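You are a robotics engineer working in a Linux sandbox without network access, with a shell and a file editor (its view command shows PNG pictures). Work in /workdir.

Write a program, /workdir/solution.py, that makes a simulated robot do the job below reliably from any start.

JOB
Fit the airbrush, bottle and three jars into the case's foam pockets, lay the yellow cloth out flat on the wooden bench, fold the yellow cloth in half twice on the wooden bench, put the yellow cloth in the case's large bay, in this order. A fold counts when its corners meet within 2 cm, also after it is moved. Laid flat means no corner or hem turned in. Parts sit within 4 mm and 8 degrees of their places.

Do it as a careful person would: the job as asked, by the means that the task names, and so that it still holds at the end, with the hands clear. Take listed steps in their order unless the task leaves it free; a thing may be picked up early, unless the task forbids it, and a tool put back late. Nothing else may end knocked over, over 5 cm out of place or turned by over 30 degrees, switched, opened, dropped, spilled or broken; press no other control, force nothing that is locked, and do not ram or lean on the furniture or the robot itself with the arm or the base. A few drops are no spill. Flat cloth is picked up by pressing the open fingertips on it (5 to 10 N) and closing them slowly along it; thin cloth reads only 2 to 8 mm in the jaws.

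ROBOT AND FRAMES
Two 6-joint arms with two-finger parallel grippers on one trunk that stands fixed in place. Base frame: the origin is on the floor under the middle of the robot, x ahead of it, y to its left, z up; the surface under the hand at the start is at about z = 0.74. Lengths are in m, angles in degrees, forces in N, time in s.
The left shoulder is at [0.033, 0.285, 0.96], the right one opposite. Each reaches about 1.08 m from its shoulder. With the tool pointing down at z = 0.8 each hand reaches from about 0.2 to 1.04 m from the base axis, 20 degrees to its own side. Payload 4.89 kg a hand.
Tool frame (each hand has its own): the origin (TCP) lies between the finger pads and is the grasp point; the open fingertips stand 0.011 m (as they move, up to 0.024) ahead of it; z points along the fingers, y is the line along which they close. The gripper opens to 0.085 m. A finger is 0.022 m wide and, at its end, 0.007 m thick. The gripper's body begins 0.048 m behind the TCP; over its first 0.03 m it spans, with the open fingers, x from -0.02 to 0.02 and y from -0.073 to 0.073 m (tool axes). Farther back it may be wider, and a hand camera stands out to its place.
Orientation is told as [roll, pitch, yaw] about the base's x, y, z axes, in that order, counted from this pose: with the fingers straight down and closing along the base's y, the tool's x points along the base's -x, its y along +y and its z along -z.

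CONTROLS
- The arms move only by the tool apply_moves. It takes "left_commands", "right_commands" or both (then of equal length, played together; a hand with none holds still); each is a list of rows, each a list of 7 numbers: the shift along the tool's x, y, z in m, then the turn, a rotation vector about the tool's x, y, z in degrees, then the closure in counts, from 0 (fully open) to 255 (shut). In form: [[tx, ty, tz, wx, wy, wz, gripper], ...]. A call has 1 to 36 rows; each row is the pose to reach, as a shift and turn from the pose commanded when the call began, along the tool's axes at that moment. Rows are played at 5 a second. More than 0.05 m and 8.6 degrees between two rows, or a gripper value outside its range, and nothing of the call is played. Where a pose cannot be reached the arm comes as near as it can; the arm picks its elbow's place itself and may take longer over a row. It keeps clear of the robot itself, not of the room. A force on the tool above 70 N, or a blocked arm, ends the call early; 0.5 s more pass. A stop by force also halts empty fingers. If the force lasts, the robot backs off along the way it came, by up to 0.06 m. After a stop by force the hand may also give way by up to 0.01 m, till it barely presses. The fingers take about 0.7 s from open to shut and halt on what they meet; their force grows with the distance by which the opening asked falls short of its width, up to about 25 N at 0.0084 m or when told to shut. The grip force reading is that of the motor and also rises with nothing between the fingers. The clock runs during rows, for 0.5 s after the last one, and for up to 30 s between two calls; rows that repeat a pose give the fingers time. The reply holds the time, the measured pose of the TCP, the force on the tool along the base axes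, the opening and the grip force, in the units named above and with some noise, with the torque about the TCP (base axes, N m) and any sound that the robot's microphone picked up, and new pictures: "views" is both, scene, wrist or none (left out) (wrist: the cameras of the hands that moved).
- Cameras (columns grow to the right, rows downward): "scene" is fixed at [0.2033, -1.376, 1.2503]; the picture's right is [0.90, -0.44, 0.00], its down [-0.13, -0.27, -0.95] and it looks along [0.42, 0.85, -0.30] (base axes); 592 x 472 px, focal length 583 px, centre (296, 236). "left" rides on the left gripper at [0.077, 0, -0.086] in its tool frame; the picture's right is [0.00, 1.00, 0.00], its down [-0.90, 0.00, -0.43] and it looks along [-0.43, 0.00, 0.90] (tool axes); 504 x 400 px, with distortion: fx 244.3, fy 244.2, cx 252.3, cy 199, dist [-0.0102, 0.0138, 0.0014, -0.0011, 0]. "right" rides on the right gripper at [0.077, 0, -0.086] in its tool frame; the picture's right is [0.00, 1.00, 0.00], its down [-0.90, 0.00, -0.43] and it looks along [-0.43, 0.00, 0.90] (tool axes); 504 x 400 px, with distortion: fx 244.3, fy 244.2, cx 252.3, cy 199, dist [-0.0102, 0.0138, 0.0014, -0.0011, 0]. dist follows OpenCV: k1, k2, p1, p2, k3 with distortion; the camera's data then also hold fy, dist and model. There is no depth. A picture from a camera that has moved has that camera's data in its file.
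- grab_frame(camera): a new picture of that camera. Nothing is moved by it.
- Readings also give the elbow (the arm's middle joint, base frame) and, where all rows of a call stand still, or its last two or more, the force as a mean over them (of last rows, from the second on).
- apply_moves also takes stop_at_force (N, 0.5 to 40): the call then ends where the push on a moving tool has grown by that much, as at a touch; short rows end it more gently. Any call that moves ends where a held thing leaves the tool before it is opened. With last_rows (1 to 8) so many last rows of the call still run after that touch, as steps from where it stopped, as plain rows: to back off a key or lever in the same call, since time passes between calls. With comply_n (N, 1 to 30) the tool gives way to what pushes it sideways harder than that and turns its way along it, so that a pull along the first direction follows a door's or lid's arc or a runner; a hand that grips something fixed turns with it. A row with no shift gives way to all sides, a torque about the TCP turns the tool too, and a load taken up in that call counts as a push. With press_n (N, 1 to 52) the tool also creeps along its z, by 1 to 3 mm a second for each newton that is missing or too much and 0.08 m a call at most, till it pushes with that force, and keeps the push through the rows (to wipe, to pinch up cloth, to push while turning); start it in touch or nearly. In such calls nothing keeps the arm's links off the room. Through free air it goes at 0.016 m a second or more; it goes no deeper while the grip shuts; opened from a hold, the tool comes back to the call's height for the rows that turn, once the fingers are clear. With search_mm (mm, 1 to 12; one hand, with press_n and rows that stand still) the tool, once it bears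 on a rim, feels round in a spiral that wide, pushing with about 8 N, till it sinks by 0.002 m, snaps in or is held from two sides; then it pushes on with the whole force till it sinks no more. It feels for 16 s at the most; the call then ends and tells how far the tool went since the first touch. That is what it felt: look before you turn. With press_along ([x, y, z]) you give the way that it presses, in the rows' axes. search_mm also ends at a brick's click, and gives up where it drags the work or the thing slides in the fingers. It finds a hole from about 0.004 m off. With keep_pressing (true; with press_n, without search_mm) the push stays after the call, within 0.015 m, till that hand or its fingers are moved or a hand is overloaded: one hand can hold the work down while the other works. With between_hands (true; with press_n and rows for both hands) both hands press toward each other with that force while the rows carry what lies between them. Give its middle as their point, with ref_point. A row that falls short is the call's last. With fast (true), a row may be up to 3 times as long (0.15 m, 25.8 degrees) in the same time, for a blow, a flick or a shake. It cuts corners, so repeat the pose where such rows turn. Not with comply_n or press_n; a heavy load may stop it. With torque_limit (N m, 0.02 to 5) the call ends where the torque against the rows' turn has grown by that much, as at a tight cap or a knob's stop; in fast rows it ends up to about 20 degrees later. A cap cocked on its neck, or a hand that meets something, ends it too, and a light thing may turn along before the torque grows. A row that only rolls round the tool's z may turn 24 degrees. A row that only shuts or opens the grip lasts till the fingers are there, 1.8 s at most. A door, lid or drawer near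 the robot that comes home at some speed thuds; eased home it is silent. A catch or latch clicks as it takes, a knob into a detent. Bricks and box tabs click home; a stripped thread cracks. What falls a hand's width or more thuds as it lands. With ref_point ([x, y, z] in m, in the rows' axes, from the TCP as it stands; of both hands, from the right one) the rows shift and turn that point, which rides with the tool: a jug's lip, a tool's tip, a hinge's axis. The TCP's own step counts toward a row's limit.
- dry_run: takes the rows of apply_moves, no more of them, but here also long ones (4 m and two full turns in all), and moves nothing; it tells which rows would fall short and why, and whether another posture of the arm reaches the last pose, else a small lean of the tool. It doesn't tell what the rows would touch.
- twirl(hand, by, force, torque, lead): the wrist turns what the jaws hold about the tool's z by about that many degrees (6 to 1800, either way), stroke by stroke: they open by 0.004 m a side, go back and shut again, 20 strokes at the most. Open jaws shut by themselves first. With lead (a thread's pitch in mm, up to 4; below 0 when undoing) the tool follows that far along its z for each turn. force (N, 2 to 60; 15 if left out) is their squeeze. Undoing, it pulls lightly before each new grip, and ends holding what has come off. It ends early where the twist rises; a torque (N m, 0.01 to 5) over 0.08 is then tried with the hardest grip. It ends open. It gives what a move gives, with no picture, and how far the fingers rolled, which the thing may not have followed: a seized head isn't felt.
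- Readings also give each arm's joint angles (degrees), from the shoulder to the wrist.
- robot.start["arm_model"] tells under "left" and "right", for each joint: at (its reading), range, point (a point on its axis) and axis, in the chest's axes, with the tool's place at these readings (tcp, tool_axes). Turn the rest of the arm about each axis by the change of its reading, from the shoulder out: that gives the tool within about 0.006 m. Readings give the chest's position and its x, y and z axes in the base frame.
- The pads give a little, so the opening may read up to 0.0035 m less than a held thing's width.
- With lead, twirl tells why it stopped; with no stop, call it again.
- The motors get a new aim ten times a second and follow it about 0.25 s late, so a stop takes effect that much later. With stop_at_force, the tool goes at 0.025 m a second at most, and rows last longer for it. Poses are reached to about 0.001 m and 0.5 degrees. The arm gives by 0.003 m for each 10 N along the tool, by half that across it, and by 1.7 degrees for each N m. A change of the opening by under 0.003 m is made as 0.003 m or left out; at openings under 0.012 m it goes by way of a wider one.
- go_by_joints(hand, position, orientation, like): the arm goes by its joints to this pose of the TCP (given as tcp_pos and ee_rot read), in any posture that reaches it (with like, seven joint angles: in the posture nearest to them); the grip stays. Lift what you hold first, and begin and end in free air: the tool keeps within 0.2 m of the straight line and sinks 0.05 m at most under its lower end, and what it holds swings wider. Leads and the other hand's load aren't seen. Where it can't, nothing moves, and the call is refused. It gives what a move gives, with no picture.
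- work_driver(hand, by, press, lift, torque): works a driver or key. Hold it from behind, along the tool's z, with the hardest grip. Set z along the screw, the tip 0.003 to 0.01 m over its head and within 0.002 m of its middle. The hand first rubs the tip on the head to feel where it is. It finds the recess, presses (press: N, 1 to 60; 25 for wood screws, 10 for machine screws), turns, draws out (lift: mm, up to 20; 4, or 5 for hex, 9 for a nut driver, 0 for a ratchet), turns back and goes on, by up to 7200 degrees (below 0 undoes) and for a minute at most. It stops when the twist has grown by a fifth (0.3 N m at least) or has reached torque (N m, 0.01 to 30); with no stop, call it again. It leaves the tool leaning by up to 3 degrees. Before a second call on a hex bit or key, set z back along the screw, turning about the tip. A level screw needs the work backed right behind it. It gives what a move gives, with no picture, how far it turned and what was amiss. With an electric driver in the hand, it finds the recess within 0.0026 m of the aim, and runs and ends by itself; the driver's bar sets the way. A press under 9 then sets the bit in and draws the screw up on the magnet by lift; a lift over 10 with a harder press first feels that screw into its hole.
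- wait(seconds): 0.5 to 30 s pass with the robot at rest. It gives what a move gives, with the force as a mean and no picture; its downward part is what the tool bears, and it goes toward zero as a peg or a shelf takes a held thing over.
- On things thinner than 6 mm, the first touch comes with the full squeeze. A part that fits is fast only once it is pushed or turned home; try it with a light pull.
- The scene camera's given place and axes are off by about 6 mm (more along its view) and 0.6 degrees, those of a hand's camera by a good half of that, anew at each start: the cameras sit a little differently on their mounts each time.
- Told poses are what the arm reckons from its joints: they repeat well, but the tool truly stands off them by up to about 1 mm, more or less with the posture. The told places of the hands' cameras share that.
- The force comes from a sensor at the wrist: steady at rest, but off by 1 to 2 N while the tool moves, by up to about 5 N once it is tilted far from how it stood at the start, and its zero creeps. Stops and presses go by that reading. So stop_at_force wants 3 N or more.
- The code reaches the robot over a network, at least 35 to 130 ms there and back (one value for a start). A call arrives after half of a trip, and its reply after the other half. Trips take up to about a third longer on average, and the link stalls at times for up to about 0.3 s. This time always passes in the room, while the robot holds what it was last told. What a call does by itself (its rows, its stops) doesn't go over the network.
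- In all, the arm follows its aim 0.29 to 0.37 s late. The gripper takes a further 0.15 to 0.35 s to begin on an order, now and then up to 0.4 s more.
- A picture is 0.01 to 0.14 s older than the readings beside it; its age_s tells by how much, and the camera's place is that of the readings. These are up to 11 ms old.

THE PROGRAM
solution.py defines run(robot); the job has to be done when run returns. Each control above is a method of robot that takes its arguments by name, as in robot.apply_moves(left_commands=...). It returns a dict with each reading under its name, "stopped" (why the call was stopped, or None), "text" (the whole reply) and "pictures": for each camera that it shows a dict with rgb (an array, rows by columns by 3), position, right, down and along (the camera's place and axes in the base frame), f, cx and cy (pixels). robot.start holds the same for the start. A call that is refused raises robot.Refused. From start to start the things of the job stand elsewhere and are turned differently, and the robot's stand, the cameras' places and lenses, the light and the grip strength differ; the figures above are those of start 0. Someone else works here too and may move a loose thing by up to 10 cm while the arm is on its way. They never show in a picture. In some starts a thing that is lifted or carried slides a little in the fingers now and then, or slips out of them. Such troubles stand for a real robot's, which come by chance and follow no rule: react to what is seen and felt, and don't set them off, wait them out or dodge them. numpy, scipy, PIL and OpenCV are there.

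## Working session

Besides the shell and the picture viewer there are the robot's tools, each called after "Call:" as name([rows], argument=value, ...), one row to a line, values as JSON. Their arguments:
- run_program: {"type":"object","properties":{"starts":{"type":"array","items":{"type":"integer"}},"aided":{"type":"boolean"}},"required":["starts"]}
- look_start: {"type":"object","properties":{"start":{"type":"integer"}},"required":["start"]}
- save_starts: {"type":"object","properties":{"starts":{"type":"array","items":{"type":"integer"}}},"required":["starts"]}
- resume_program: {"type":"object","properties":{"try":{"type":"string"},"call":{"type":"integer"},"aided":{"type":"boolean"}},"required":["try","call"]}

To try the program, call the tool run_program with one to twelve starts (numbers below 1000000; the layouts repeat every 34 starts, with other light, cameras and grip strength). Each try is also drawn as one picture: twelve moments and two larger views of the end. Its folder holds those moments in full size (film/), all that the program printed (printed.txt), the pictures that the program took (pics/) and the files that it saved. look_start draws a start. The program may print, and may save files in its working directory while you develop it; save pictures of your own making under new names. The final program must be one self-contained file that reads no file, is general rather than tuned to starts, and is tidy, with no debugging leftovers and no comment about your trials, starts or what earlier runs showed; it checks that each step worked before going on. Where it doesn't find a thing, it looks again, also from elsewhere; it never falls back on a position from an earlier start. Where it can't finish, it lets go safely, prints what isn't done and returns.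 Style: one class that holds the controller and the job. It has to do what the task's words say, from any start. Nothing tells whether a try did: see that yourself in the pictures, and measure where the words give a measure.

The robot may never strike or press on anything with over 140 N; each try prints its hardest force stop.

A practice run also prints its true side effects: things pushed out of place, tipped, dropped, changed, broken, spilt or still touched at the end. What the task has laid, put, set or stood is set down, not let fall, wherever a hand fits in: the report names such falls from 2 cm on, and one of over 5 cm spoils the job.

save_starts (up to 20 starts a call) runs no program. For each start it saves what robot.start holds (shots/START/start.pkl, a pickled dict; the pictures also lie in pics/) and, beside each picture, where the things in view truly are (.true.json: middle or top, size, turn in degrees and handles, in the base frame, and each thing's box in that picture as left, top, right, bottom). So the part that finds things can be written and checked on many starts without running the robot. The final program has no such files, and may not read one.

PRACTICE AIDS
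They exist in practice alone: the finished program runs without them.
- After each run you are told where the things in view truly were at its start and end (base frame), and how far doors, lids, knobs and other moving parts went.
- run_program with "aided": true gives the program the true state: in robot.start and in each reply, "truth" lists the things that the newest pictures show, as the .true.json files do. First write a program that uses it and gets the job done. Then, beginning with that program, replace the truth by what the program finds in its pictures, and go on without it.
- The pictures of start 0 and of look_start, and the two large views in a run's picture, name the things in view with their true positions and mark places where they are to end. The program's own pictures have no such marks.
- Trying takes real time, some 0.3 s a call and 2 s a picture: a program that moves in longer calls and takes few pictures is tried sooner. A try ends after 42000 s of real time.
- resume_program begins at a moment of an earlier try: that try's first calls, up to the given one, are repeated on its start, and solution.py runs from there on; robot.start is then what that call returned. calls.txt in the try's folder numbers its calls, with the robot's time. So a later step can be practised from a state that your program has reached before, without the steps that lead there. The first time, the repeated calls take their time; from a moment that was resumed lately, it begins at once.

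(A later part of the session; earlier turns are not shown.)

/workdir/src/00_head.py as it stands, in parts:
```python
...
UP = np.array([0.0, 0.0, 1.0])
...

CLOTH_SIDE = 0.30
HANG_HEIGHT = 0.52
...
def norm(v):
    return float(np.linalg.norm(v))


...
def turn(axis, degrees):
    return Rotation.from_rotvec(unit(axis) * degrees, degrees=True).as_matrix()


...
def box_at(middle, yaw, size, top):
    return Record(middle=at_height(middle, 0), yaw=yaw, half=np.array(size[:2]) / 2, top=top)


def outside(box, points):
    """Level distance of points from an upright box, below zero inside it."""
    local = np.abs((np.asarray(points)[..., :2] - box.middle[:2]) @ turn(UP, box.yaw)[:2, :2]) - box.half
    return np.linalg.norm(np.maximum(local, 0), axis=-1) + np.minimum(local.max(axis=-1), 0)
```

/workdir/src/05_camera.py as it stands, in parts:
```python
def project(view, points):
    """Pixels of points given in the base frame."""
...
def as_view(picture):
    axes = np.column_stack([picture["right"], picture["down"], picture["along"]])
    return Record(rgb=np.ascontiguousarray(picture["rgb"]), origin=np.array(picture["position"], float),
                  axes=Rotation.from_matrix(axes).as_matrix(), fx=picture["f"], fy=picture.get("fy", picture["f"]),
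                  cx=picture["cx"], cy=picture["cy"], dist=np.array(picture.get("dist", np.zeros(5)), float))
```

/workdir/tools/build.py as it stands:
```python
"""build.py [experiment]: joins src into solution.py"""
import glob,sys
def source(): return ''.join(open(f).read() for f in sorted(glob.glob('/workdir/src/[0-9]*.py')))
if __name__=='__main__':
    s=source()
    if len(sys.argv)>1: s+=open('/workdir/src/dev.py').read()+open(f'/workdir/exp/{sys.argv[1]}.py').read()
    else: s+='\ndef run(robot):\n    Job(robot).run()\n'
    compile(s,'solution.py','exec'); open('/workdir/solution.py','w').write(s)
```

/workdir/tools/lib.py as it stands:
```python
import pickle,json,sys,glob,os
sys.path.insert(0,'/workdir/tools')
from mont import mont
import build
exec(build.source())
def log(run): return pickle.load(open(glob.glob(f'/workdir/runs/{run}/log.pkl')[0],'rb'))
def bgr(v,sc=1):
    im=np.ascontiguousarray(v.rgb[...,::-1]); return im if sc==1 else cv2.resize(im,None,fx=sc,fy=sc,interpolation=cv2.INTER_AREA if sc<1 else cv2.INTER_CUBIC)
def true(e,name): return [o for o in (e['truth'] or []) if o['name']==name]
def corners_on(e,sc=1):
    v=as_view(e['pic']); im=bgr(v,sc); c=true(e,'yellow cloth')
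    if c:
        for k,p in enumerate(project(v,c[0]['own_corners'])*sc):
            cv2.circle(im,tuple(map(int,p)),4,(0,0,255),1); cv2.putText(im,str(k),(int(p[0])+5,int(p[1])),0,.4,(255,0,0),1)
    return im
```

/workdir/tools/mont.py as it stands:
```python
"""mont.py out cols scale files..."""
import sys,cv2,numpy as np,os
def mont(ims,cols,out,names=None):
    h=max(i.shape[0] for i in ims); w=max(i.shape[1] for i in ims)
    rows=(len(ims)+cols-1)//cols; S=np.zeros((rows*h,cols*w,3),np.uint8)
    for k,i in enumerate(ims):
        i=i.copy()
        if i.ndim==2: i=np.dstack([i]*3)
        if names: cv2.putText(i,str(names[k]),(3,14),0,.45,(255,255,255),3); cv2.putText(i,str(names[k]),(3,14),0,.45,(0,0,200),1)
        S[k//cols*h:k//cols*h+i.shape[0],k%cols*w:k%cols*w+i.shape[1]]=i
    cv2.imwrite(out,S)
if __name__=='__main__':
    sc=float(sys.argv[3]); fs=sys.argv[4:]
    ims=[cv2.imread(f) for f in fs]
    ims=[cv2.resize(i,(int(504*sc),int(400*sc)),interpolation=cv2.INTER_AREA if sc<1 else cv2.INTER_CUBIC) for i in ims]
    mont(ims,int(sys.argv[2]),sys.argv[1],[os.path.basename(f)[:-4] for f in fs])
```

Call:
run_program(starts=[5,39,16,50,12,46], aided=true)

```text
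start 5: the program ran to its end; ended at 92 s after 45 calls; force stops 0; side effects: none; picture: runs/007_start5/film.png
truly, at the start (base frame, m): airbrush case middle [0.651, -0.158, 0.755], turned -155.0 degrees; airbrush middle [0.623, 0.487, 0.755], turned -106.0 degrees; mixing jar middle [0.73, 0.52, 0.771], turned -71.0 degrees; mixing jar middle [0.778, 0.377, 0.771], turned -39.0 degrees; mixing jar middle [0.779, 0.495, 0.771], turned -106.0 degrees; cleaner bottle middle [0.681, 0.399, 0.79], turned 8.0 degrees; yellow cloth middle [0.69, 0.136, 0.768], its own corners [[0.652, 0.119, 0.744], [0.746, 0.044, 0.741], [0.685, 0.218, 0.761], [0.664, 0.264, 0.741]], 20% lying open; wooden bench top [0.845, 0.145, 0.74], turned -90.0 degrees; case's large bay top [0.679, -0.218, 0.744], turned -155.0 degrees; airbrush board middle [0.686, 0.469, 0.744], turned -106.0 degrees
truly, at the end (base frame, m): airbrush case middle [0.651, -0.158, 0.755], turned -155.0 degrees; airbrush middle [0.623, 0.487, 0.755], turned -106.0 degrees; mixing jar middle [0.73, 0.52, 0.771], turned -71.0 degrees; mixing jar middle [0.778, 0.377, 0.771], turned -39.0 degrees; mixing jar middle [0.779, 0.495, 0.771], turned -106.0 degrees; cleaner bottle middle [0.681, 0.399, 0.79], turned 8.0 degrees; yellow cloth middle [0.558, 0.363, 0.767], its own corners [[0.512, 0.417, 0.741], [0.425, 0.271, 0.672], [0.552, 0.3, 0.741], [0.708, 0.41, 0.766]], 33% lying open; wooden bench top [0.845, 0.145, 0.74], turned -90.0 degrees; case's large bay top [0.679, -0.218, 0.744], turned -155.0 degrees; airbrush board middle [0.686, 0.469, 0.744], turned -106.0 degrees
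open 0.33 ERR RuntimeError('no pair')

start 39: the program ran to its end; ended at 208 s after 108 calls; force stops 0; side effects: none; picture: runs/007_start39/film.png
truly, at the start (base frame, m): airbrush case middle [0.651, -0.158, 0.755], turned -155.0 degrees; airbrush middle [0.623, 0.487, 0.755], turned -106.0 degrees; mixing jar middle [0.73, 0.52, 0.771], turned -71.0 degrees; mixing jar middle [0.778, 0.377, 0.771], turned -39.0 degrees; mixing jar middle [0.779, 0.495, 0.771], turned -106.0 degrees; cleaner bottle middle [0.681, 0.399, 0.79], turned 8.0 degrees; yellow cloth middle [0.69, 0.136, 0.768], its own corners [[0.652, 0.119, 0.744], [0.746, 0.044, 0.741], [0.685, 0.218, 0.761], [0.664, 0.264, 0.741]], 20% lying open; wooden bench top [0.845, 0.145, 0.74], turned -90.0 degrees; case's large bay top [0.679, -0.218, 0.744], turned -155.0 degrees; airbrush board middle [0.686, 0.469, 0.744], turned -106.0 degrees; teal club t-shirt middle [0.947, 0.532, 0.784], its own corners (two of the hem, then the upper outer ends) [[0.853, 0.524, 0.743], [0.958, 0.551, 0.742], [0.866, 0.404, 0.752], [0.878, 0.592, 0.741]], the middle of its top edge [1.057, 0.501, 0.744], 12% lying open
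truly, at the end (base frame, m): airbrush case middle [0.651, -0.158, 0.755], turned -155.0 degrees; airbrush middle [0.623, 0.487, 0.755], turned -106.0 degrees; mixing jar middle [0.73, 0.52, 0.771], turned -71.0 degrees; mixing jar middle [0.778, 0.377, 0.771], turned -39.0 degrees; mixing jar middle [0.779, 0.495, 0.771], turned -106.0 degrees; cleaner bottle middle [0.681, 0.399, 0.79], turned 8.0 degrees; yellow cloth middle [0.626, 0.182, 0.744], its own corners [[0.509, 0.382, 0.751], [0.433, 0.067, 0.729], [0.716, -0.012, 0.743], [0.797, 0.31, 0.741]], 93% lying open; wooden bench top [0.845, 0.145, 0.74], turned -90.0 degrees; case's large bay top [0.679, -0.218, 0.744], turned -155.0 degrees; airbrush board middle [0.686, 0.469, 0.744], turned -106.0 degrees
open 0.53 open 0.88 open 0.93 ERR TypeError("'NoneType' object is not iterable")

start 16: the program ran to its end; ended at 215 s after 91 calls; force stops 0; side effects: none; picture: runs/007_start16/film.png
truly, at the start (base frame, m): airbrush case middle [0.602, -0.236, 0.755], turned 177.0 degrees; airbrush middle [0.569, 0.385, 0.755], turned -89.0 degrees; mixing jar middle [0.632, 0.474, 0.771], turned 79.0 degrees; mixing jar middle [0.528, 0.534, 0.756], turned -3.0 degrees; mixing jar middle [0.801, 0.385, 0.756], turned -92.0 degrees; cleaner bottle middle [0.749, 0.331, 0.79], turned -88.0 degrees; yellow cloth middle [0.71, 0.031, 0.764], its own corners [[0.684, 0.049, 0.741], [0.747, -0.045, 0.75], [0.77, 0.105, 0.779], [0.711, 0.147, 0.741]], 21% lying open; wooden bench top [0.845, 0.045, 0.74], turned -90.0 degrees; case's large bay top [0.598, -0.302, 0.744], turned 177.0 degrees; airbrush board middle [0.634, 0.387, 0.744], turned -89.0 degrees
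truly, at the end (base frame, m): airbrush case middle [0.577, -0.231, 0.755], turned 180.0 degrees; airbrush middle [0.569, 0.385, 0.755], turned -89.0 degrees; mixing jar middle [0.632, 0.474, 0.771], turned 79.0 degrees; mixing jar middle [0.528, 0.534, 0.756], turned -3.0 degrees; mixing jar middle [0.801, 0.385, 0.756], turned -92.0 degrees; cleaner bottle middle [0.749, 0.331, 0.79], turned -88.0 degrees; yellow cloth middle [0.768, 0.245, 0.761], its own corners [[0.672, 0.166, 0.741], [0.739, 0.246, 0.756], [0.786, 0.178, 0.743], [0.799, 0.251, 0.747]], 20% lying open; wooden bench top [0.845, 0.045, 0.74], turned -90.0 degrees; case's large bay top [0.577, -0.297, 0.744], turned 180.0 degrees; airbrush board middle [0.634, 0.387, 0.744], turned -89.0 degrees
open 0.52 open 0.93 open 0.89 open 0.2 ERR RuntimeError('no pair')

start 50: the program ran to its end; ended at 242 s after 108 calls; force stops 0; side effects: none; picture: runs/007_start50/film.png
truly, at the start (base frame, m): airbrush case middle [0.602, -0.236, 0.755], turned 177.0 degrees; airbrush middle [0.569, 0.385, 0.755], turned -89.0 degrees; mixing jar middle [0.632, 0.474, 0.771], turned 79.0 degrees; mixing jar middle [0.528, 0.534, 0.756], turned -3.0 degrees; mixing jar middle [0.801, 0.385, 0.756], turned -92.0 degrees; cleaner bottle middle [0.749, 0.331, 0.79], turned -88.0 degrees; yellow cloth middle [0.71, 0.031, 0.764], its own corners [[0.684, 0.049, 0.741], [0.747, -0.045, 0.75], [0.77, 0.105, 0.779], [0.711, 0.147, 0.741]], 21% lying open; wooden bench top [0.845, 0.045, 0.74], turned -90.0 degrees; case's large bay top [0.598, -0.302, 0.744], turned 177.0 degrees; airbrush board middle [0.634, 0.387, 0.744], turned -89.0 degrees; teal club t-shirt middle [0.947, 0.432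, 0.784], its own corners (two of the hem, then the upper outer ends) [[0.853, 0.424, 0.743], [0.958, 0.451, 0.742], [0.866, 0.304, 0.752], [0.878, 0.492, 0.741]], the middle of its top edge [1.057, 0.401, 0.744], 12% lying open
truly, at the end (base frame, m): airbrush case middle [0.568, -0.229, 0.755], turned -180.0 degrees; airbrush middle [0.569, 0.385, 0.755], turned -89.0 degrees; mixing jar middle [0.632, 0.474, 0.771], turned 79.0 degrees; mixing jar middle [0.528, 0.534, 0.756], turned -3.0 degrees; mixing jar middle [0.801, 0.385, 0.756], turned -92.0 degrees; cleaner bottle middle [0.749, 0.331, 0.79], turned -88.0 degrees; yellow cloth middle [0.58, 0.114, 0.76], its own corners [[0.515, 0.089, 0.744], [0.517, 0.103, 0.753], [0.498, 0.039, 0.741], [0.537, 0.099, 0.741]], 19% lying open; wooden bench top [0.845, 0.045, 0.74], turned -90.0 degrees; case's large bay top [0.568, -0.295, 0.744], turned -180.0 degrees; airbrush board middle [0.634, 0.387, 0.744], turned -89.0 degrees
open 0.68 open 0.93 open 0.94 fold1 [0.059 0.065] fold2 0.10030952098380294

start 12: the program ran to its end; ended at 242 s after 113 calls; force stops 0; side effects: none; picture: runs/007_start12/film.png
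truly, at the start (base frame, m): airbrush case middle [0.681, -0.431, 0.755], turned -158.0 degrees; airbrush middle [0.538, 0.312, 0.755], turned -79.0 degrees; mixing jar middle [0.636, 0.482, 0.756], turned -173.0 degrees; mixing jar middle [0.573, 0.471, 0.756], turned -171.0 degrees; mixing jar middle [0.735, 0.217, 0.763], turned 26.0 degrees; cleaner bottle middle [0.702, 0.351, 0.79], turned -102.0 degrees; yellow cloth middle [0.691, 0.009, 0.765], its own corners [[0.661, -0.017, 0.744], [0.746, -0.104, 0.741], [0.694, 0.101, 0.775], [0.652, 0.119, 0.741]], 21% lying open; wooden bench top [0.845, -0.005, 0.74], turned -90.0 degrees; case's large bay top [0.705, -0.492, 0.744], turned -158.0 degrees; airbrush board middle [0.603, 0.325, 0.744], turned -79.0 degrees
truly, at the end (base frame, m): airbrush case middle [0.681, -0.431, 0.755], turned -158.0 degrees; airbrush middle [0.538, 0.312, 0.755], turned -79.0 degrees; mixing jar middle [0.573, 0.471, 0.756], turned -171.0 degrees; mixing jar middle [0.735, 0.217, 0.763], turned 26.0 degrees; cleaner bottle middle [0.702, 0.351, 0.79], turned -102.0 degrees; yellow cloth middle [0.641, -0.007, 0.761], its own corners [[0.604, -0.077, 0.741], [0.614, -0.013, 0.758], [0.576, -0.032, 0.741], [0.649, 0.033, 0.741]], 16% lying open; wooden bench top [0.845, -0.005, 0.74], turned -90.0 degrees; case's large bay top [0.705, -0.492, 0.744], turned -158.0 degrees
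open 0.63 open 0.67 open 0.66 open 0.98 fold1 [0.031 0.053] fold2 0.21908217636311722

start 46: the program ran to its end; ended at 194 s after 93 calls; force stops 0; side effects: none; picture: runs/007_start46/film.png
truly, at the start (base frame, m): airbrush case middle [0.681, -0.431, 0.755], turned -158.0 degrees; airbrush middle [0.538, 0.312, 0.755], turned -79.0 degrees; mixing jar middle [0.636, 0.482, 0.756], turned -173.0 degrees; mixing jar middle [0.573, 0.471, 0.756], turned -171.0 degrees; mixing jar middle [0.735, 0.217, 0.763], turned 26.0 degrees; cleaner bottle middle [0.702, 0.351, 0.79], turned -102.0 degrees; yellow cloth middle [0.691, 0.009, 0.765], its own corners [[0.661, -0.017, 0.744], [0.746, -0.104, 0.741], [0.694, 0.101, 0.775], [0.652, 0.119, 0.741]], 21% lying open; wooden bench top [0.845, -0.005, 0.74], turned -90.0 degrees; case's large bay top [0.705, -0.492, 0.744], turned -158.0 degrees; airbrush board middle [0.603, 0.325, 0.744], turned -79.0 degrees
truly, at the end (base frame, m): airbrush case middle [0.681, -0.431, 0.755], turned -158.0 degrees; airbrush middle [0.538, 0.312, 0.755], turned -79.0 degrees; mixing jar middle [0.636, 0.482, 0.756], turned -173.0 degrees; mixing jar middle [0.573, 0.471, 0.756], turned -171.0 degrees; mixing jar middle [0.735, 0.217, 0.763], turned 26.0 degrees; cleaner bottle middle [0.702, 0.351, 0.79], turned -102.0 degrees; yellow cloth middle [0.657, -0.028, 0.754], its own corners [[0.745, 0.055, 0.741], [0.645, -0.001, 0.741], [0.684, -0.01, 0.741], [0.732, 0.042, 0.741]], 21% lying open; wooden bench top [0.845, -0.005, 0.74], turned -90.0 degrees; case's large bay top [0.705, -0.492, 0.744], turned -158.0 degrees; airbrush board middle [0.603, 0.325, 0.744], turned -79.0 degrees
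open 0.54 open 0.98 fold1 [0.066 0.067] fold2 0.06500769185257997
```

```bash
cd /workdir && for s in 5 39 16 50 12 46; do echo == $s; grep -E "^(bite|lost|AIR|PINCH|STRETCH|FLAT|FOLD|CARRY|SET|lay plan|tri plan)" runs/007_start$s/dev.txt | sed -E 's/array//g; s/([0-9]\.[0-9]{4})[0-9]+/\1/g; s/ +/ /g; s/np.float64//g' | sed -E 's/AIR hold \(.*\]\)\)/ hold/' | cut -c1-140; done
python3 - <<'E'
exec(open('/workdir/tools/lib.py').read())
ims=[];nm=[]
for s in (39,16,50,12,46):
    L=log(f'007_start{s}')
    for k,e in enumerate(L):
        if e['tag'] in('laid','fold1','fold2','set'): ims.append(cv2.resize(corners_on(e,1)[0:300,90:414],(259,240),interpolation=cv2.INTER_AREA)); nm.append(f'{s}:{k} {e["tag"]}')
mont(ims,6,'v/a.png',nm)
E
```

```text
== 5
bite True 0.0083
AIR 0 len 0.3599 0.382 true low [-0.059 0.011 0.402] held (3, 0.045) 0.0093
 hold True 0.0032 (1, 0.047) [ 0.039 -0.004 0.025]
AIR 1 len 0.3849 0.392 true low [-0.067 -0.03 0.409] held (1, 0.044) 0.0029
 hold True 0.0026 (3, 0.05) [0.021 0.002 0.045]
AIR span 0.3562 [(3, 0.049), (1, 0.046)]
tri plan [0.675 0.09 0.74 ] -75 0.0176
== 39
bite True 0.0104
AIR 0 len 0.4399 0.408 true low [-0.052 -0.026 0.425] held (3, 0.037) 0.0032
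 hold True 0.002 (1, 0.048) [0.031 0. 0.037]
AIR 1 len 0.3899 0.37 true low [-0.08 0.002 0.403] held (1, 0.047) 0.002
 hold False 0.0 (0, 0.196) [-0.088 0.019 0.174]
AIR 2 len 0.3749 0.373 true low [-0.075 -0.028 0.407] held (1, 0.046) 0.002
 hold False 0.0 (3, 0.088) [ 0.072 -0.021 0.047]
AIR 3 len 0.3899 0.391 true low [-0.075 -0.028 0.412] held (1, 0.046) 0.002
 hold True 0.0027 (0, 0.075) [-0.047 0.006 0.058]
AIR span 0.3363 [(3, 0.08), (1, 0.045)]
tri plan [0.885 0.12 0.74 ] -15 0.0138
PINCH (0, 1) [0.006, 0.0065] [0.0015, 0.0024] heights [0.069 0.062 0.002 0.001] [(0, 0.013), (1, 0.02)]
lay plan [0.495 0.225 0.74 ] 165 -0.0131
STRETCH 0.3084 0.3154 [0.0015, 0.0024] [0.165 0.139 0.002 0.001]
PINCH (0, 1) [0.002, 0.0024] [0.002, 0.0024] heights [0.088 0.046 0.028 0.001] [(0, 0.006), (1, 0.036)]
lay plan [0.495 0.21 0.74 ] 165 -0.0240
STRETCH 0.2803 0.2862 [0.002, 0.0024] [0.327 0.286 0.019 0.008]
FLAT [0.325 0.294 0.332 0.297 0.445 0.438] 0.93
== 16
bite True 0.0079
AIR 0 len 0.3749 0.346 true low [0.127 0.029 0.354] held (3, 0.038) 0.004
 hold True 0.0013 (1, 0.041) [ 0.005 -0. -0.041]
AIR 1 len 0.4299 0.392 true low [-0.095 0.025 0.409] held (1, 0.043) 0.0013
 hold True 0.002 (3, 0.064) [ 0.027 -0.002 0.058]
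AIR span 0.3649 [(1, 0.042), (3, 0.063)]
tri plan [0.72 0.165 0.74 ] 30 0.0371
PINCH (1, 2) [0.0065, 0.0079] [0.0068, 0.0023] heights [0.001 0.089 0.057 0.008] [(1, 0.005), (2, 0.025)]
lay plan [0.465 0.09 0.74 ] -180 -0.0050
STRETCH 0.2901 0.2902 [0.0065, 0.0023] [0.028 0.329 0.297 0.004]
PINCH (1, 2) [0.0023, 0.002] [0.0023, 0.002] heights [0.002 0.048 0.07 0.001] [(1, 0.035), (2, 0.018)]
lay plan [0.465 0.09 0.74 ] -180 -0.0050
STRETCH 0.2902 0.2905 [0.0023, 0.002] [0.009 0.288 0.311 0.011]
PINCH (0, 1) [0.0065, 0.0023] [0.0016, 0.0023] heights [0.057 0.053 0.006 0.004] [(0, 0.025), (1, 0.029)]
lay plan [0.465 0.09 0.74 ] -180 -0.0050
STRETCH 0.3019 0.3037 [0.0016, 0.0023] [0.297 0.293 0.033 0.002]
== 50
bite True 0.0122
AIR 0 len 0.3449 0.349 true low [0.013 0.002 0.368] held (3, 0.025) 0.0043
 hold True 0.0022 (1, 0.047) [0.034 0.001 0.032]
AIR 1 len 0.4099 0.396 true low [-0.069 -0.007 0.412] held (1, 0.039) 0.0025
 hold True 0.0022 (2, 0.054) [-0.041 0.031 0.015]
AIR span 0.3371 [(1, 0.04), (3, 0.099)]
tri plan [0.72 0.165 0.74 ] 30 0.0371
PINCH (1, 2) [0.0068, 0.0065] [0.0025, 0.0022] heights [0.002 0.065 0.058 0.01 ] [(1, 0.024), (2, 0.024)]
lay plan [0.465 0.09 0.74 ] -180 -0.0050
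STRETCH 0.2969 0.2985 [0.0025, 0.0022] [0.026 0.305 0.298 0.003]
PINCH (1, 2) [0.0029, 0.0083] [0.0029, 0.0083] heights [0.001 0.06 0.08 0.001] [(1, 0.022), (2, 0.003)]
lay plan [0.465 0.09 0.74 ] -180 -0.0050
STRETCH 0.2806 0.2792 [0.0029, 0.0079] [0.035 0.3 0.32 0.029]
FLAT [0.302 0.292 0.303 0.302 0.467 0.376] 0.94
FOLD [0.0076, 0.0068] [0.0022, 0.0029] [0.011 0.001 0.042 0.005]
FOLD1 [0.059 0.296 0.065 0.294 0.341 0.253]
FOLD [0.0036] [0.0036] [0.005 0.048 0.001 0.021]
FOLD2 [0.035 0.1 0.07 0.025 0.068 0.035]
CARRY 0.0097 0.0072 [0.125 0.144 0.105 0.127] [0.02 0.053 0.057 0.027 0.04 0.027]
SET [0.017 0.068 0.072 0.024 0.053 0.024]
== 12
bite True 0.0029
AIR 0 len 0.2799 0.302 true low [0.076 0.043 0.336] held (1, 0.025) 0.0032
 hold True 0.0019 (3, 0.064) [ 0.045 -0.004 0.046]
AIR 1 len 0.3999 0.377 true low [-0.079 -0.018 0.389] held (3, 0.06) 0.0019
 hold True 0.0019 (1, 0.046) [0.031 0.015 0.03 ]
AIR span 0.3436 [(3, 0.061), (1, 0.053)]
tri plan [ 0.87 -0.045 0.74 ] 0 0.0518
PINCH (3, 2) [0.0168, 0.0208] [0.0024, 0.0] heights [0.003 0.013 0.001 0.063] [(3, 0.021), (2, 0.086)]
PINCH (2, 1) [0.0379, 0.0236] [0.0029, 0.0] heights [0.022 0.014 0.064 0.001] [(2, 0.02), (1, 0.076)]
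PINCH (2, 1) [0.0056, 0.006] [0.0019, 0.0029] heights [0.018 0.071 0.063 0.001] [(2, 0.017), (1, 0.011)]
lay plan [ 0.51 -0. 0.74] -180 0.0370
STRETCH 0.2922 0.2938 [0.0019, 0.0029] [0.001 0.278 0.282 0.001]
FLAT [0.317 0.316 0.306 0.319 0.464 0.424] 0.98
FOLD [0.0024, 0.0076] [0.0019, 0.0024] [0.026 0.016 0.003 0.012]
FOLD1 [0.031 0.319 0.053 0.315 0.343 0.293]
FOLD [0.0115] [0.0103] [0.001 0.021 0.001 0.001]
FOLD2 [0.15 0.037 0.109 0.219 0.163 0.086]
CARRY 0.0115 0.0103 [0.044 0.158 0.133 0.028] [0.124 0.048 0.139 0.088 0.103 0.139]
SET [0.067 0.046 0.098 0.119 0.053 0.06 ]
== 46
bite True 0.0024
AIR 0 len 0.4099 0.408 true low [ 0.071 -0.053 0.432] held (1, 0.036) 0.0024
 hold False 0.0 (3, 0.064) [ 0.028 -0.021 0.054]
AIR 1 len 0.4649 0.409 true low [ 0.05 -0.06 0.436] held (1, 0.037) 0.0024
 hold True 0.0024 (0, 0.09) [-0.03 -0.085 -0.007]
AIR span 0.3438 [(3, 0.092), (1, 0.037)]
tri plan [ 0.87 -0.045 0.74 ] 0 0.0518
PINCH (3, 2) [0.0024, 0.0019] [0.0024, 0.0019] heights [0.025 0.001 0.056 0.056] [(3, 0.024), (2, 0.025)]
lay plan [ 0.51 -0.015 0.74 ] -180 0.0400
STRETCH 0.3037 0.3013 [0.0024, 0.0019] [0.154 0.001 0.178 0.169]
FLAT [0.331 0.32 0.319 0.319 0.46 0.451] 0.98
FOLD [0.0055, 0.0024] [0.0024, 0.0024] [0.001 0.003 0.005 0.005]
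FOLD1 [0.337 0.066 0.329 0.067 0.342 0.337]
FOLD [0.0077] [0.0072] [0.007 0.013 0.001 0.01 ]
FOLD2 [0.064 0.012 0.053 0.018 0.065 0.049]
CARRY 0.0048 0.0043 [0.119 0.003 0.085 0.123] [0.158 0.092 0.068 0.012 0.075 0.154]
SET [0.115 0.04 0.071 0.018 0.089 0.097]
```

View /workdir/v/a.png

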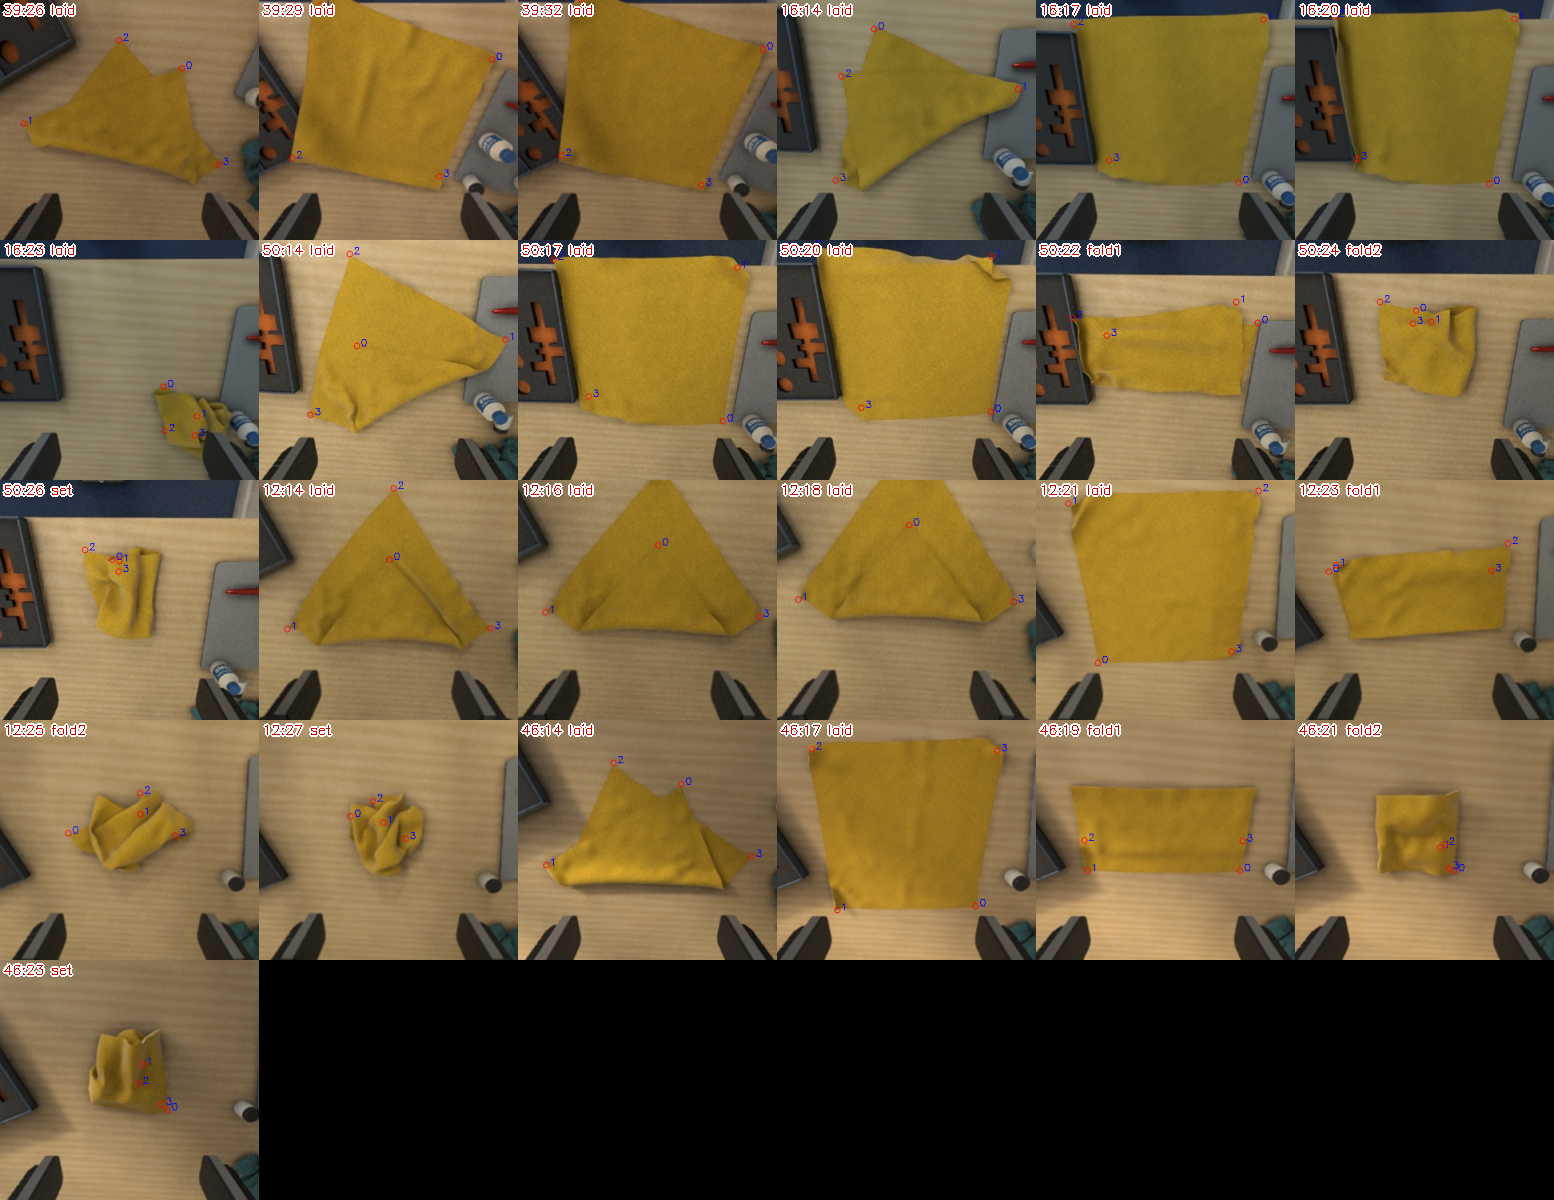

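```bash
cd /workdir
sed -i 's/CLOTH_SIDE = 0.30/CLOTH_SIDE = 0.33/' src/00_head.py; cat > tools/t_space.py <<'E'
exec(open('/workdir/tools/lib.py').read())
ims=[]
for s in range(24):
    T=json.load(open(f'/workdir/shots/{s}/pics/000_scene.true.json'))['things']; get=lambda n:[o for o in T if o['name']==n]
    b=get('wooden bench')[0]['top']; B=Record(near=b[0]-.395,far=b[0]+.395,left=b[1]+.595,right=b[1]-.595)
    boxes=[box_at(o['centre'],o['yaw'],o['size'],0) for o in (get('airbrush case')[0],get('airbrush board')[0])]+[box_at([b[0]+.115,b[1]+.387],0,[.25,.27],.85)]
    x,y=np.mgrid[.4:.95:.01,-.4:.4:.01]; G=np.c_[x.ravel(),y.ravel()]
    u=np.linspace(-.165,.165,12); O=np.r_[np.c_[u,0*u+.165],np.c_[u,0*u-.165],np.c_[0*u+.165,u],np.c_[0*u-.165,u]]
    res=[]
    for lim in (.84,.9):
      best=(-1,)
      for a in range(-45,46,5):
        R=turn(UP,a)[:2,:2]; P=G[:,None]+O@R.T
        f=np.min([P[...,0]-B.near,B.far-P[...,0],P[...,1]-B.right]+[outside(k,P) for k in boxes],axis=0).min(1)
        l=np.linalg.norm(G+R@[.145,.145]-[.06,.42],axis=1); r=np.linalg.norm(G+R@[.145,-.145]-[.06,-.42],axis=1)
        f[(l>lim+.03)|(r>lim+.03)]=-1
        if f.max()>best[0]: best=(round(f.max(),3),G[f.argmax()].round(2).tolist(),a)
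      res.append(best)
    print(s,round(B.near,2),res)
    im=np.full((240,240,3),255,np.uint8); px=lambda P:np.int32(np.c_[130-P[:,1]*180,250-P[:,0]*200*.9-20])
    rect=lambda m,h,yaw:px(m[:2]+(np.array([[1,1],[1,-1],[-1,-1],[-1,1]])*h)@turn(UP,yaw)[:2,:2].T)
    cv2.polylines(im,[rect(np.array(b),[.395,.595],0)],True,(0,0,0))
    for k,c in zip(boxes,((200,0,0),(120,120,120),(120,160,0))): cv2.fillPoly(im,[rect(k.middle,k.half,k.yaw)],c)
    cv2.polylines(im,[rect(np.array(best[1]),[.165,.165],best[2])],True,(0,160,220),2)
    for p in px(np.array([[.06,.42],[.06,-.42]])): cv2.circle(im,tuple(map(int,p)),4,(0,0,255),-1)
    ims.append(im)
mont(ims,6,'/workdir/v/a.png',list(range(24)))
E
python3 tools/t_space.py | sed 's/np.float64//g'
```

```text
0 0.4 [((0.025), [0.61, 0.1], 5), ((0.037), [0.79, 0.08], -5)]
1 0.35 [((-0.007), [0.59, -0.15], 5), ((0.004), [0.52, 0.39], 0)]
2 0.25 [((0.026), [0.71, 0.08], -15), ((0.068), [0.79, -0.01], 5)]
3 0.3 [((0.025), [0.49, 0.35], 0), ((0.032), [0.78, 0.08], -10)]
4 0.35 [((0.039), [0.68, 0.13], 0), ((0.04), [0.7, 0.13], 0)]
5 0.45 [((-0.007), [0.69, -0.14], 25), ((-0.005), [0.75, 0.18], -15)]
6 0.45 [((0.046), [0.7, 0.12], -5), ((0.046), [0.7, 0.12], -5)]
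7 0.45 [((0.009), [0.65, 0.16], 0), ((0.009), [0.71, 0.16], 0)]
8 0.25 [((0.025), [0.44, 0.35], 0), ((0.049), [0.8, -0.05], 5)]
9 0.3 [((0.005), [0.48, 0.38], 0), ((0.006), [0.48, 0.39], 0)]
10 0.45 [((0.013), [0.64, 0.14], 0), ((0.016), [0.79, 0.11], -10)]
11 0.3 [((0.01), [0.48, 0.35], 0), ((0.028), [0.8, 0.01], 0)]
12 0.45 [((0.06), [0.72, 0.0], 5), ((0.062), [0.8, 0.0], 0)]
13 0.4 [((0.064), [0.72, 0.11], -15), ((0.074), [0.77, 0.12], -10)]
14 0.35 [((0.025), [0.54, 0.29], 0), ((0.025), [0.54, 0.29], 0)]
15 0.3 [((0.047), [0.52, 0.13], 0), ((0.047), [0.7, 0.13], 0)]
16 0.45 [((0.005), [0.69, 0.11], 0), ((0.008), [0.76, 0.11], 0)]
17 0.35 [((0.027), [0.58, 0.13], 5), ((0.027), [0.67, 0.14], 5)]
18 0.4 [((0.007), [0.61, 0.18], 10), ((0.016), [0.79, 0.18], -20)]
19 0.35 [((0.028), [0.72, 0.04], 0), ((0.034), [0.79, 0.02], -5)]
20 0.45 [((0.003), [0.65, 0.07], -5), ((0.013), [0.64, 0.3], 0)]
21 0.25 [((-0.007), [0.49, -0.06], 10), ((0.021), [0.8, -0.05], 5)]
22 0.3 [((0.034), [0.72, 0.12], -10), ((0.044), [0.79, 0.11], -10)]
23 0.3 [((0.025), [0.49, 0.29], 0), ((0.025), [0.49, 0.29], 0)]
```

View /workdir/v/a.png

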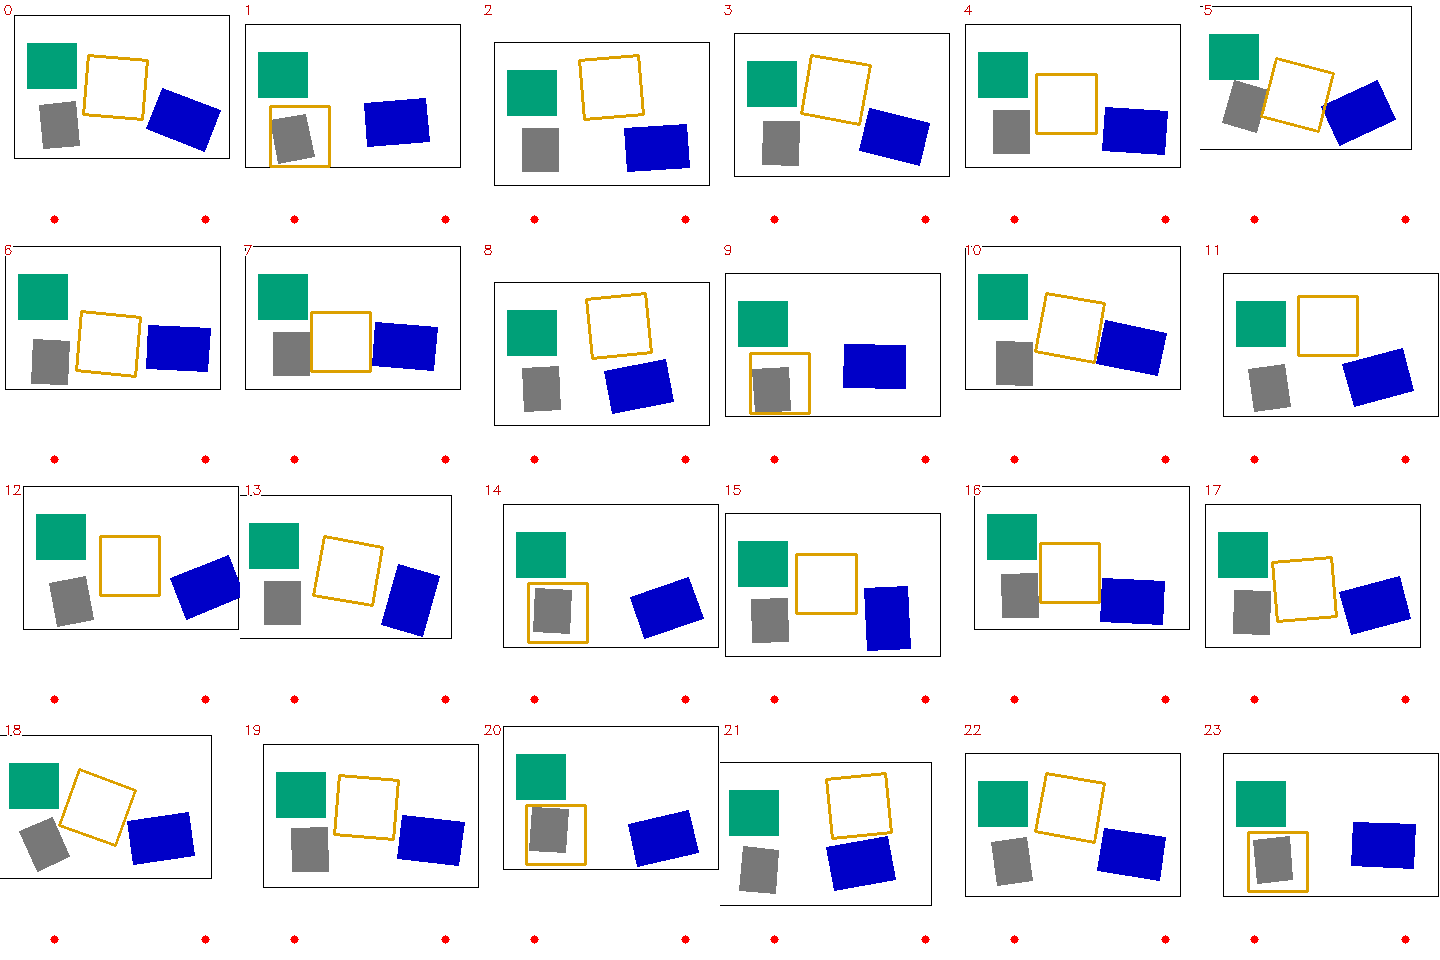

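```bash
cd /workdir && cat >> tools/lib.py <<'E'
def topview(e,mid,half=.22,res=.001,z=.742,mark=True):
    v=as_view(e['pic']); n=int(2*half/res); u=(np.arange(n)-n/2)*res
    P=np.stack(np.broadcast_arrays(mid[0]-u[:,None],mid[1]-u[None,:],z),-1); px=project(v,P).astype(np.float32)
    im=cv2.remap(bgr(v),px[...,0],px[...,1],cv2.INTER_CUBIC); c=true(e,'yellow cloth')
    if c and mark:
        for k,p in enumerate(c[0]['own_corners']):
            q=(int(n/2-(p[1]-mid[1])/res),int(n/2-(p[0]-mid[0])/res)); cv2.circle(im,q,3,(0,0,255),1); cv2.putText(im,f'{k}:{round((p[2]-.74)*1000)}',(q[0]+4,q[1]-3),0,.35,(255,0,0),1)
    return im
def cloth_top(e,half=.22,res=.0012): return topview(e,true(e,'yellow cloth')[0]['centre'],half,res)
E
python3 - <<'E'
exec(open('/workdir/tools/lib.py').read())
ims=[];nm=[]
for s,ks in ((46,(17,19,21)),(12,(21,23)),(39,(29,)),(16,(17,)),(5,(14,))):
    L=log(f'007_start{s}')
    for k in ks: ims.append(cloth_top(L[k])); nm.append(f'{s}:{k}')
mont(ims,4,'v/a.png',nm)
E
tail -22 runs/007_start5/dev.txt | grep -v "^  File\|^    " | cut -c1-260 | head -12; echo; grep -A9 "STRETCH 0.3019" runs/007_start16/dev.txt | cut -c1-260
```

```text
   [80/430] l [0.5308, 0.2523, 1.0811] [0.1, 0.3, -90.1] w=0.0026 F=[0.3, -0.3, -0.3] lee 0.251 
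CLOTH diag {'centre': [0.531, 0.073, 0.998], 'top_z': 1.101, 'own_corners': [[0.511, 0.11, 0.883], [0.529, -0.142, 1.053], [0.536, 0.054, 0.824], [0.536, 0.273, 1.037]], 'lies_open': 0.2}
AIR span 0.3562042953137988 [(3, 0.049), (1, 0.046)]
tri plan [0.675 0.09  0.74 ] -75 0.01767269911845537
   [85/459] l [0.7583, 0.4194, 1.0143] [-0.2, -0.4, -160.1] w=0.0026 F=[0.3, -0.4, -0.2] | r [0.4257, 0.3109, 1.0135] [0.1, 0.1, 18.5] w=0.0029 F=[-0.3, -0.4, 0.3] lee -1.000  left hand out of reach, approached as far as the arm can: row 13 (row 13: the arm wo
   [86/465] l [0.7594, 0.4188, 1.0131] [-0.2, -0.4, -160.1] w=0.0026 F=[0.1, 0.2, 0.0] | r [0.429, 0.3096, 1.0032] [0.2, 0.3, 17.5] w=0.0029 F=[0.6, 0.0, 0.2] lee 0.045  left hand out of reach, approached as far as the arm can: row 1 (row 1: the arm would meet
   [87/478] l [0.7594, 0.4189, 1.0131] [-0.2, -0.4, -160.1] w=0.0506 F=[0.3, 0.2, -0.1] | r [0.429, 0.3096, 1.0032] [0.2, 0.3, 17.5] w=0.0496 F=[0.6, 0.3, 0.2] lee 0.047 
   [88/486] l [0.7588, 0.4194, 1.0512] [-0.1, -0.2, -160.1] w=0.0506 F=[0.3, 0.3, -0.5] | r [0.429, 0.3095, 1.0293] [0.2, 0.3, 17.5] w=0.0496 F=[-0.4, 0.2, -0.3] lee 0.025  right hand out of reach, approached as far as the arm can: row 2 (row 2: the arm would 
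   [92/497] l [0.6452, 0.167, 1.0541] [0.0, 0.1, -0.1] w=0.0851 F=[0.3, 0.7, -0.3] | r [0.449, -0.3798, 1.0222] [-0.2, -0.2, 44.9] w=0.0848 F=[0.0, 0.1, -0.3] lee 0.095 
CLOTH laid {'centre': [0.558, 0.363, 0.767], 'top_z': 0.838, 'own_corners': [[0.512, 0.417, 0.741], [0.425, 0.271, 0.672], [0.552, 0.3, 0.741], [0.708, 0.41, 0.766]], 'lies_open': 0.33}
cover [1.    0.    0.491 0.599] sides [0.183 0.147 0.193 0.198 0.124 0.329]
Traceback (most recent call last):

STRETCH 0.30195898728138565 0.3037449258835446 [0.0016, 0.0023] [0.297 0.293 0.033 0.002]
   [206/1117] l [0.804, 0.2205, 1.0502] [1.8, -1.5, -136.8] w=0.002 F=[0.4, -36.7, -1.0] | r [0.8022, -0.0398, 1.0497] [-1.5, -1.9, 132.0] w=0.0032 F=[-1.5, 37.7, 0.1] lee 0.097 
   [207/1125] l [0.7712, 0.251, 1.0137] [-1.6, 1.4, -138.2] w=0.0016 F=[0.4, 1.3, 0.0] | r [0.7733, -0.0702, 1.0121] [1.3, 1.6, 132.4] w=0.0 F=[-0.3, -0.5, 0.2] lee 0.030 stopped in row 3 (right hand): the held thing left the tool; the comma
   [210/1137] l [0.7714, 0.251, 1.0137] [-1.6, 1.4, -138.2] w=0.0596 F=[0.5, 0.8, 0.3] | r [0.7734, -0.0703, 1.012] [1.3, 1.7, 132.4] w=0.0599 F=[-0.2, -0.1, 0.0] lee 0.191 
   [211/1140] l [0.7711, 0.2509, 1.0935] [-1.6, 1.4, -138.2] w=0.0596 F=[-0.6, 0.6, -0.4] | r [0.7736, -0.0703, 1.0917] [1.3, 1.7, 132.4] w=0.0599 F=[-0.3, 0.1, -1.1] lee 0.191 
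   [215/1144] l [0.5866, 0.0896, 1.0537] [0.2, -0.2, 0.0] w=0.0848 F=[1.2, 1.5, -0.4] | r [0.45, -0.3803, 1.0195] [0.3, -0.1, 45.3] w=0.0848 F=[-0.3, -0.1, 0.2] lee 0.204 
CLOTH laid {'centre': [0.768, 0.245, 0.761], 'top_z': 0.825, 'own_corners': [[0.672, 0.166, 0.741], [0.739, 0.246, 0.756], [0.786, 0.178, 0.743], [0.799, 0.251, 0.747]], 'lies_open': 0.2}
cover [0.319 1.    0.5   1.   ] sides [0.105 0.084 0.074 0.153 0.115 0.061]
Traceback (most recent call last):
  File "solution.py", line 680, in run
```

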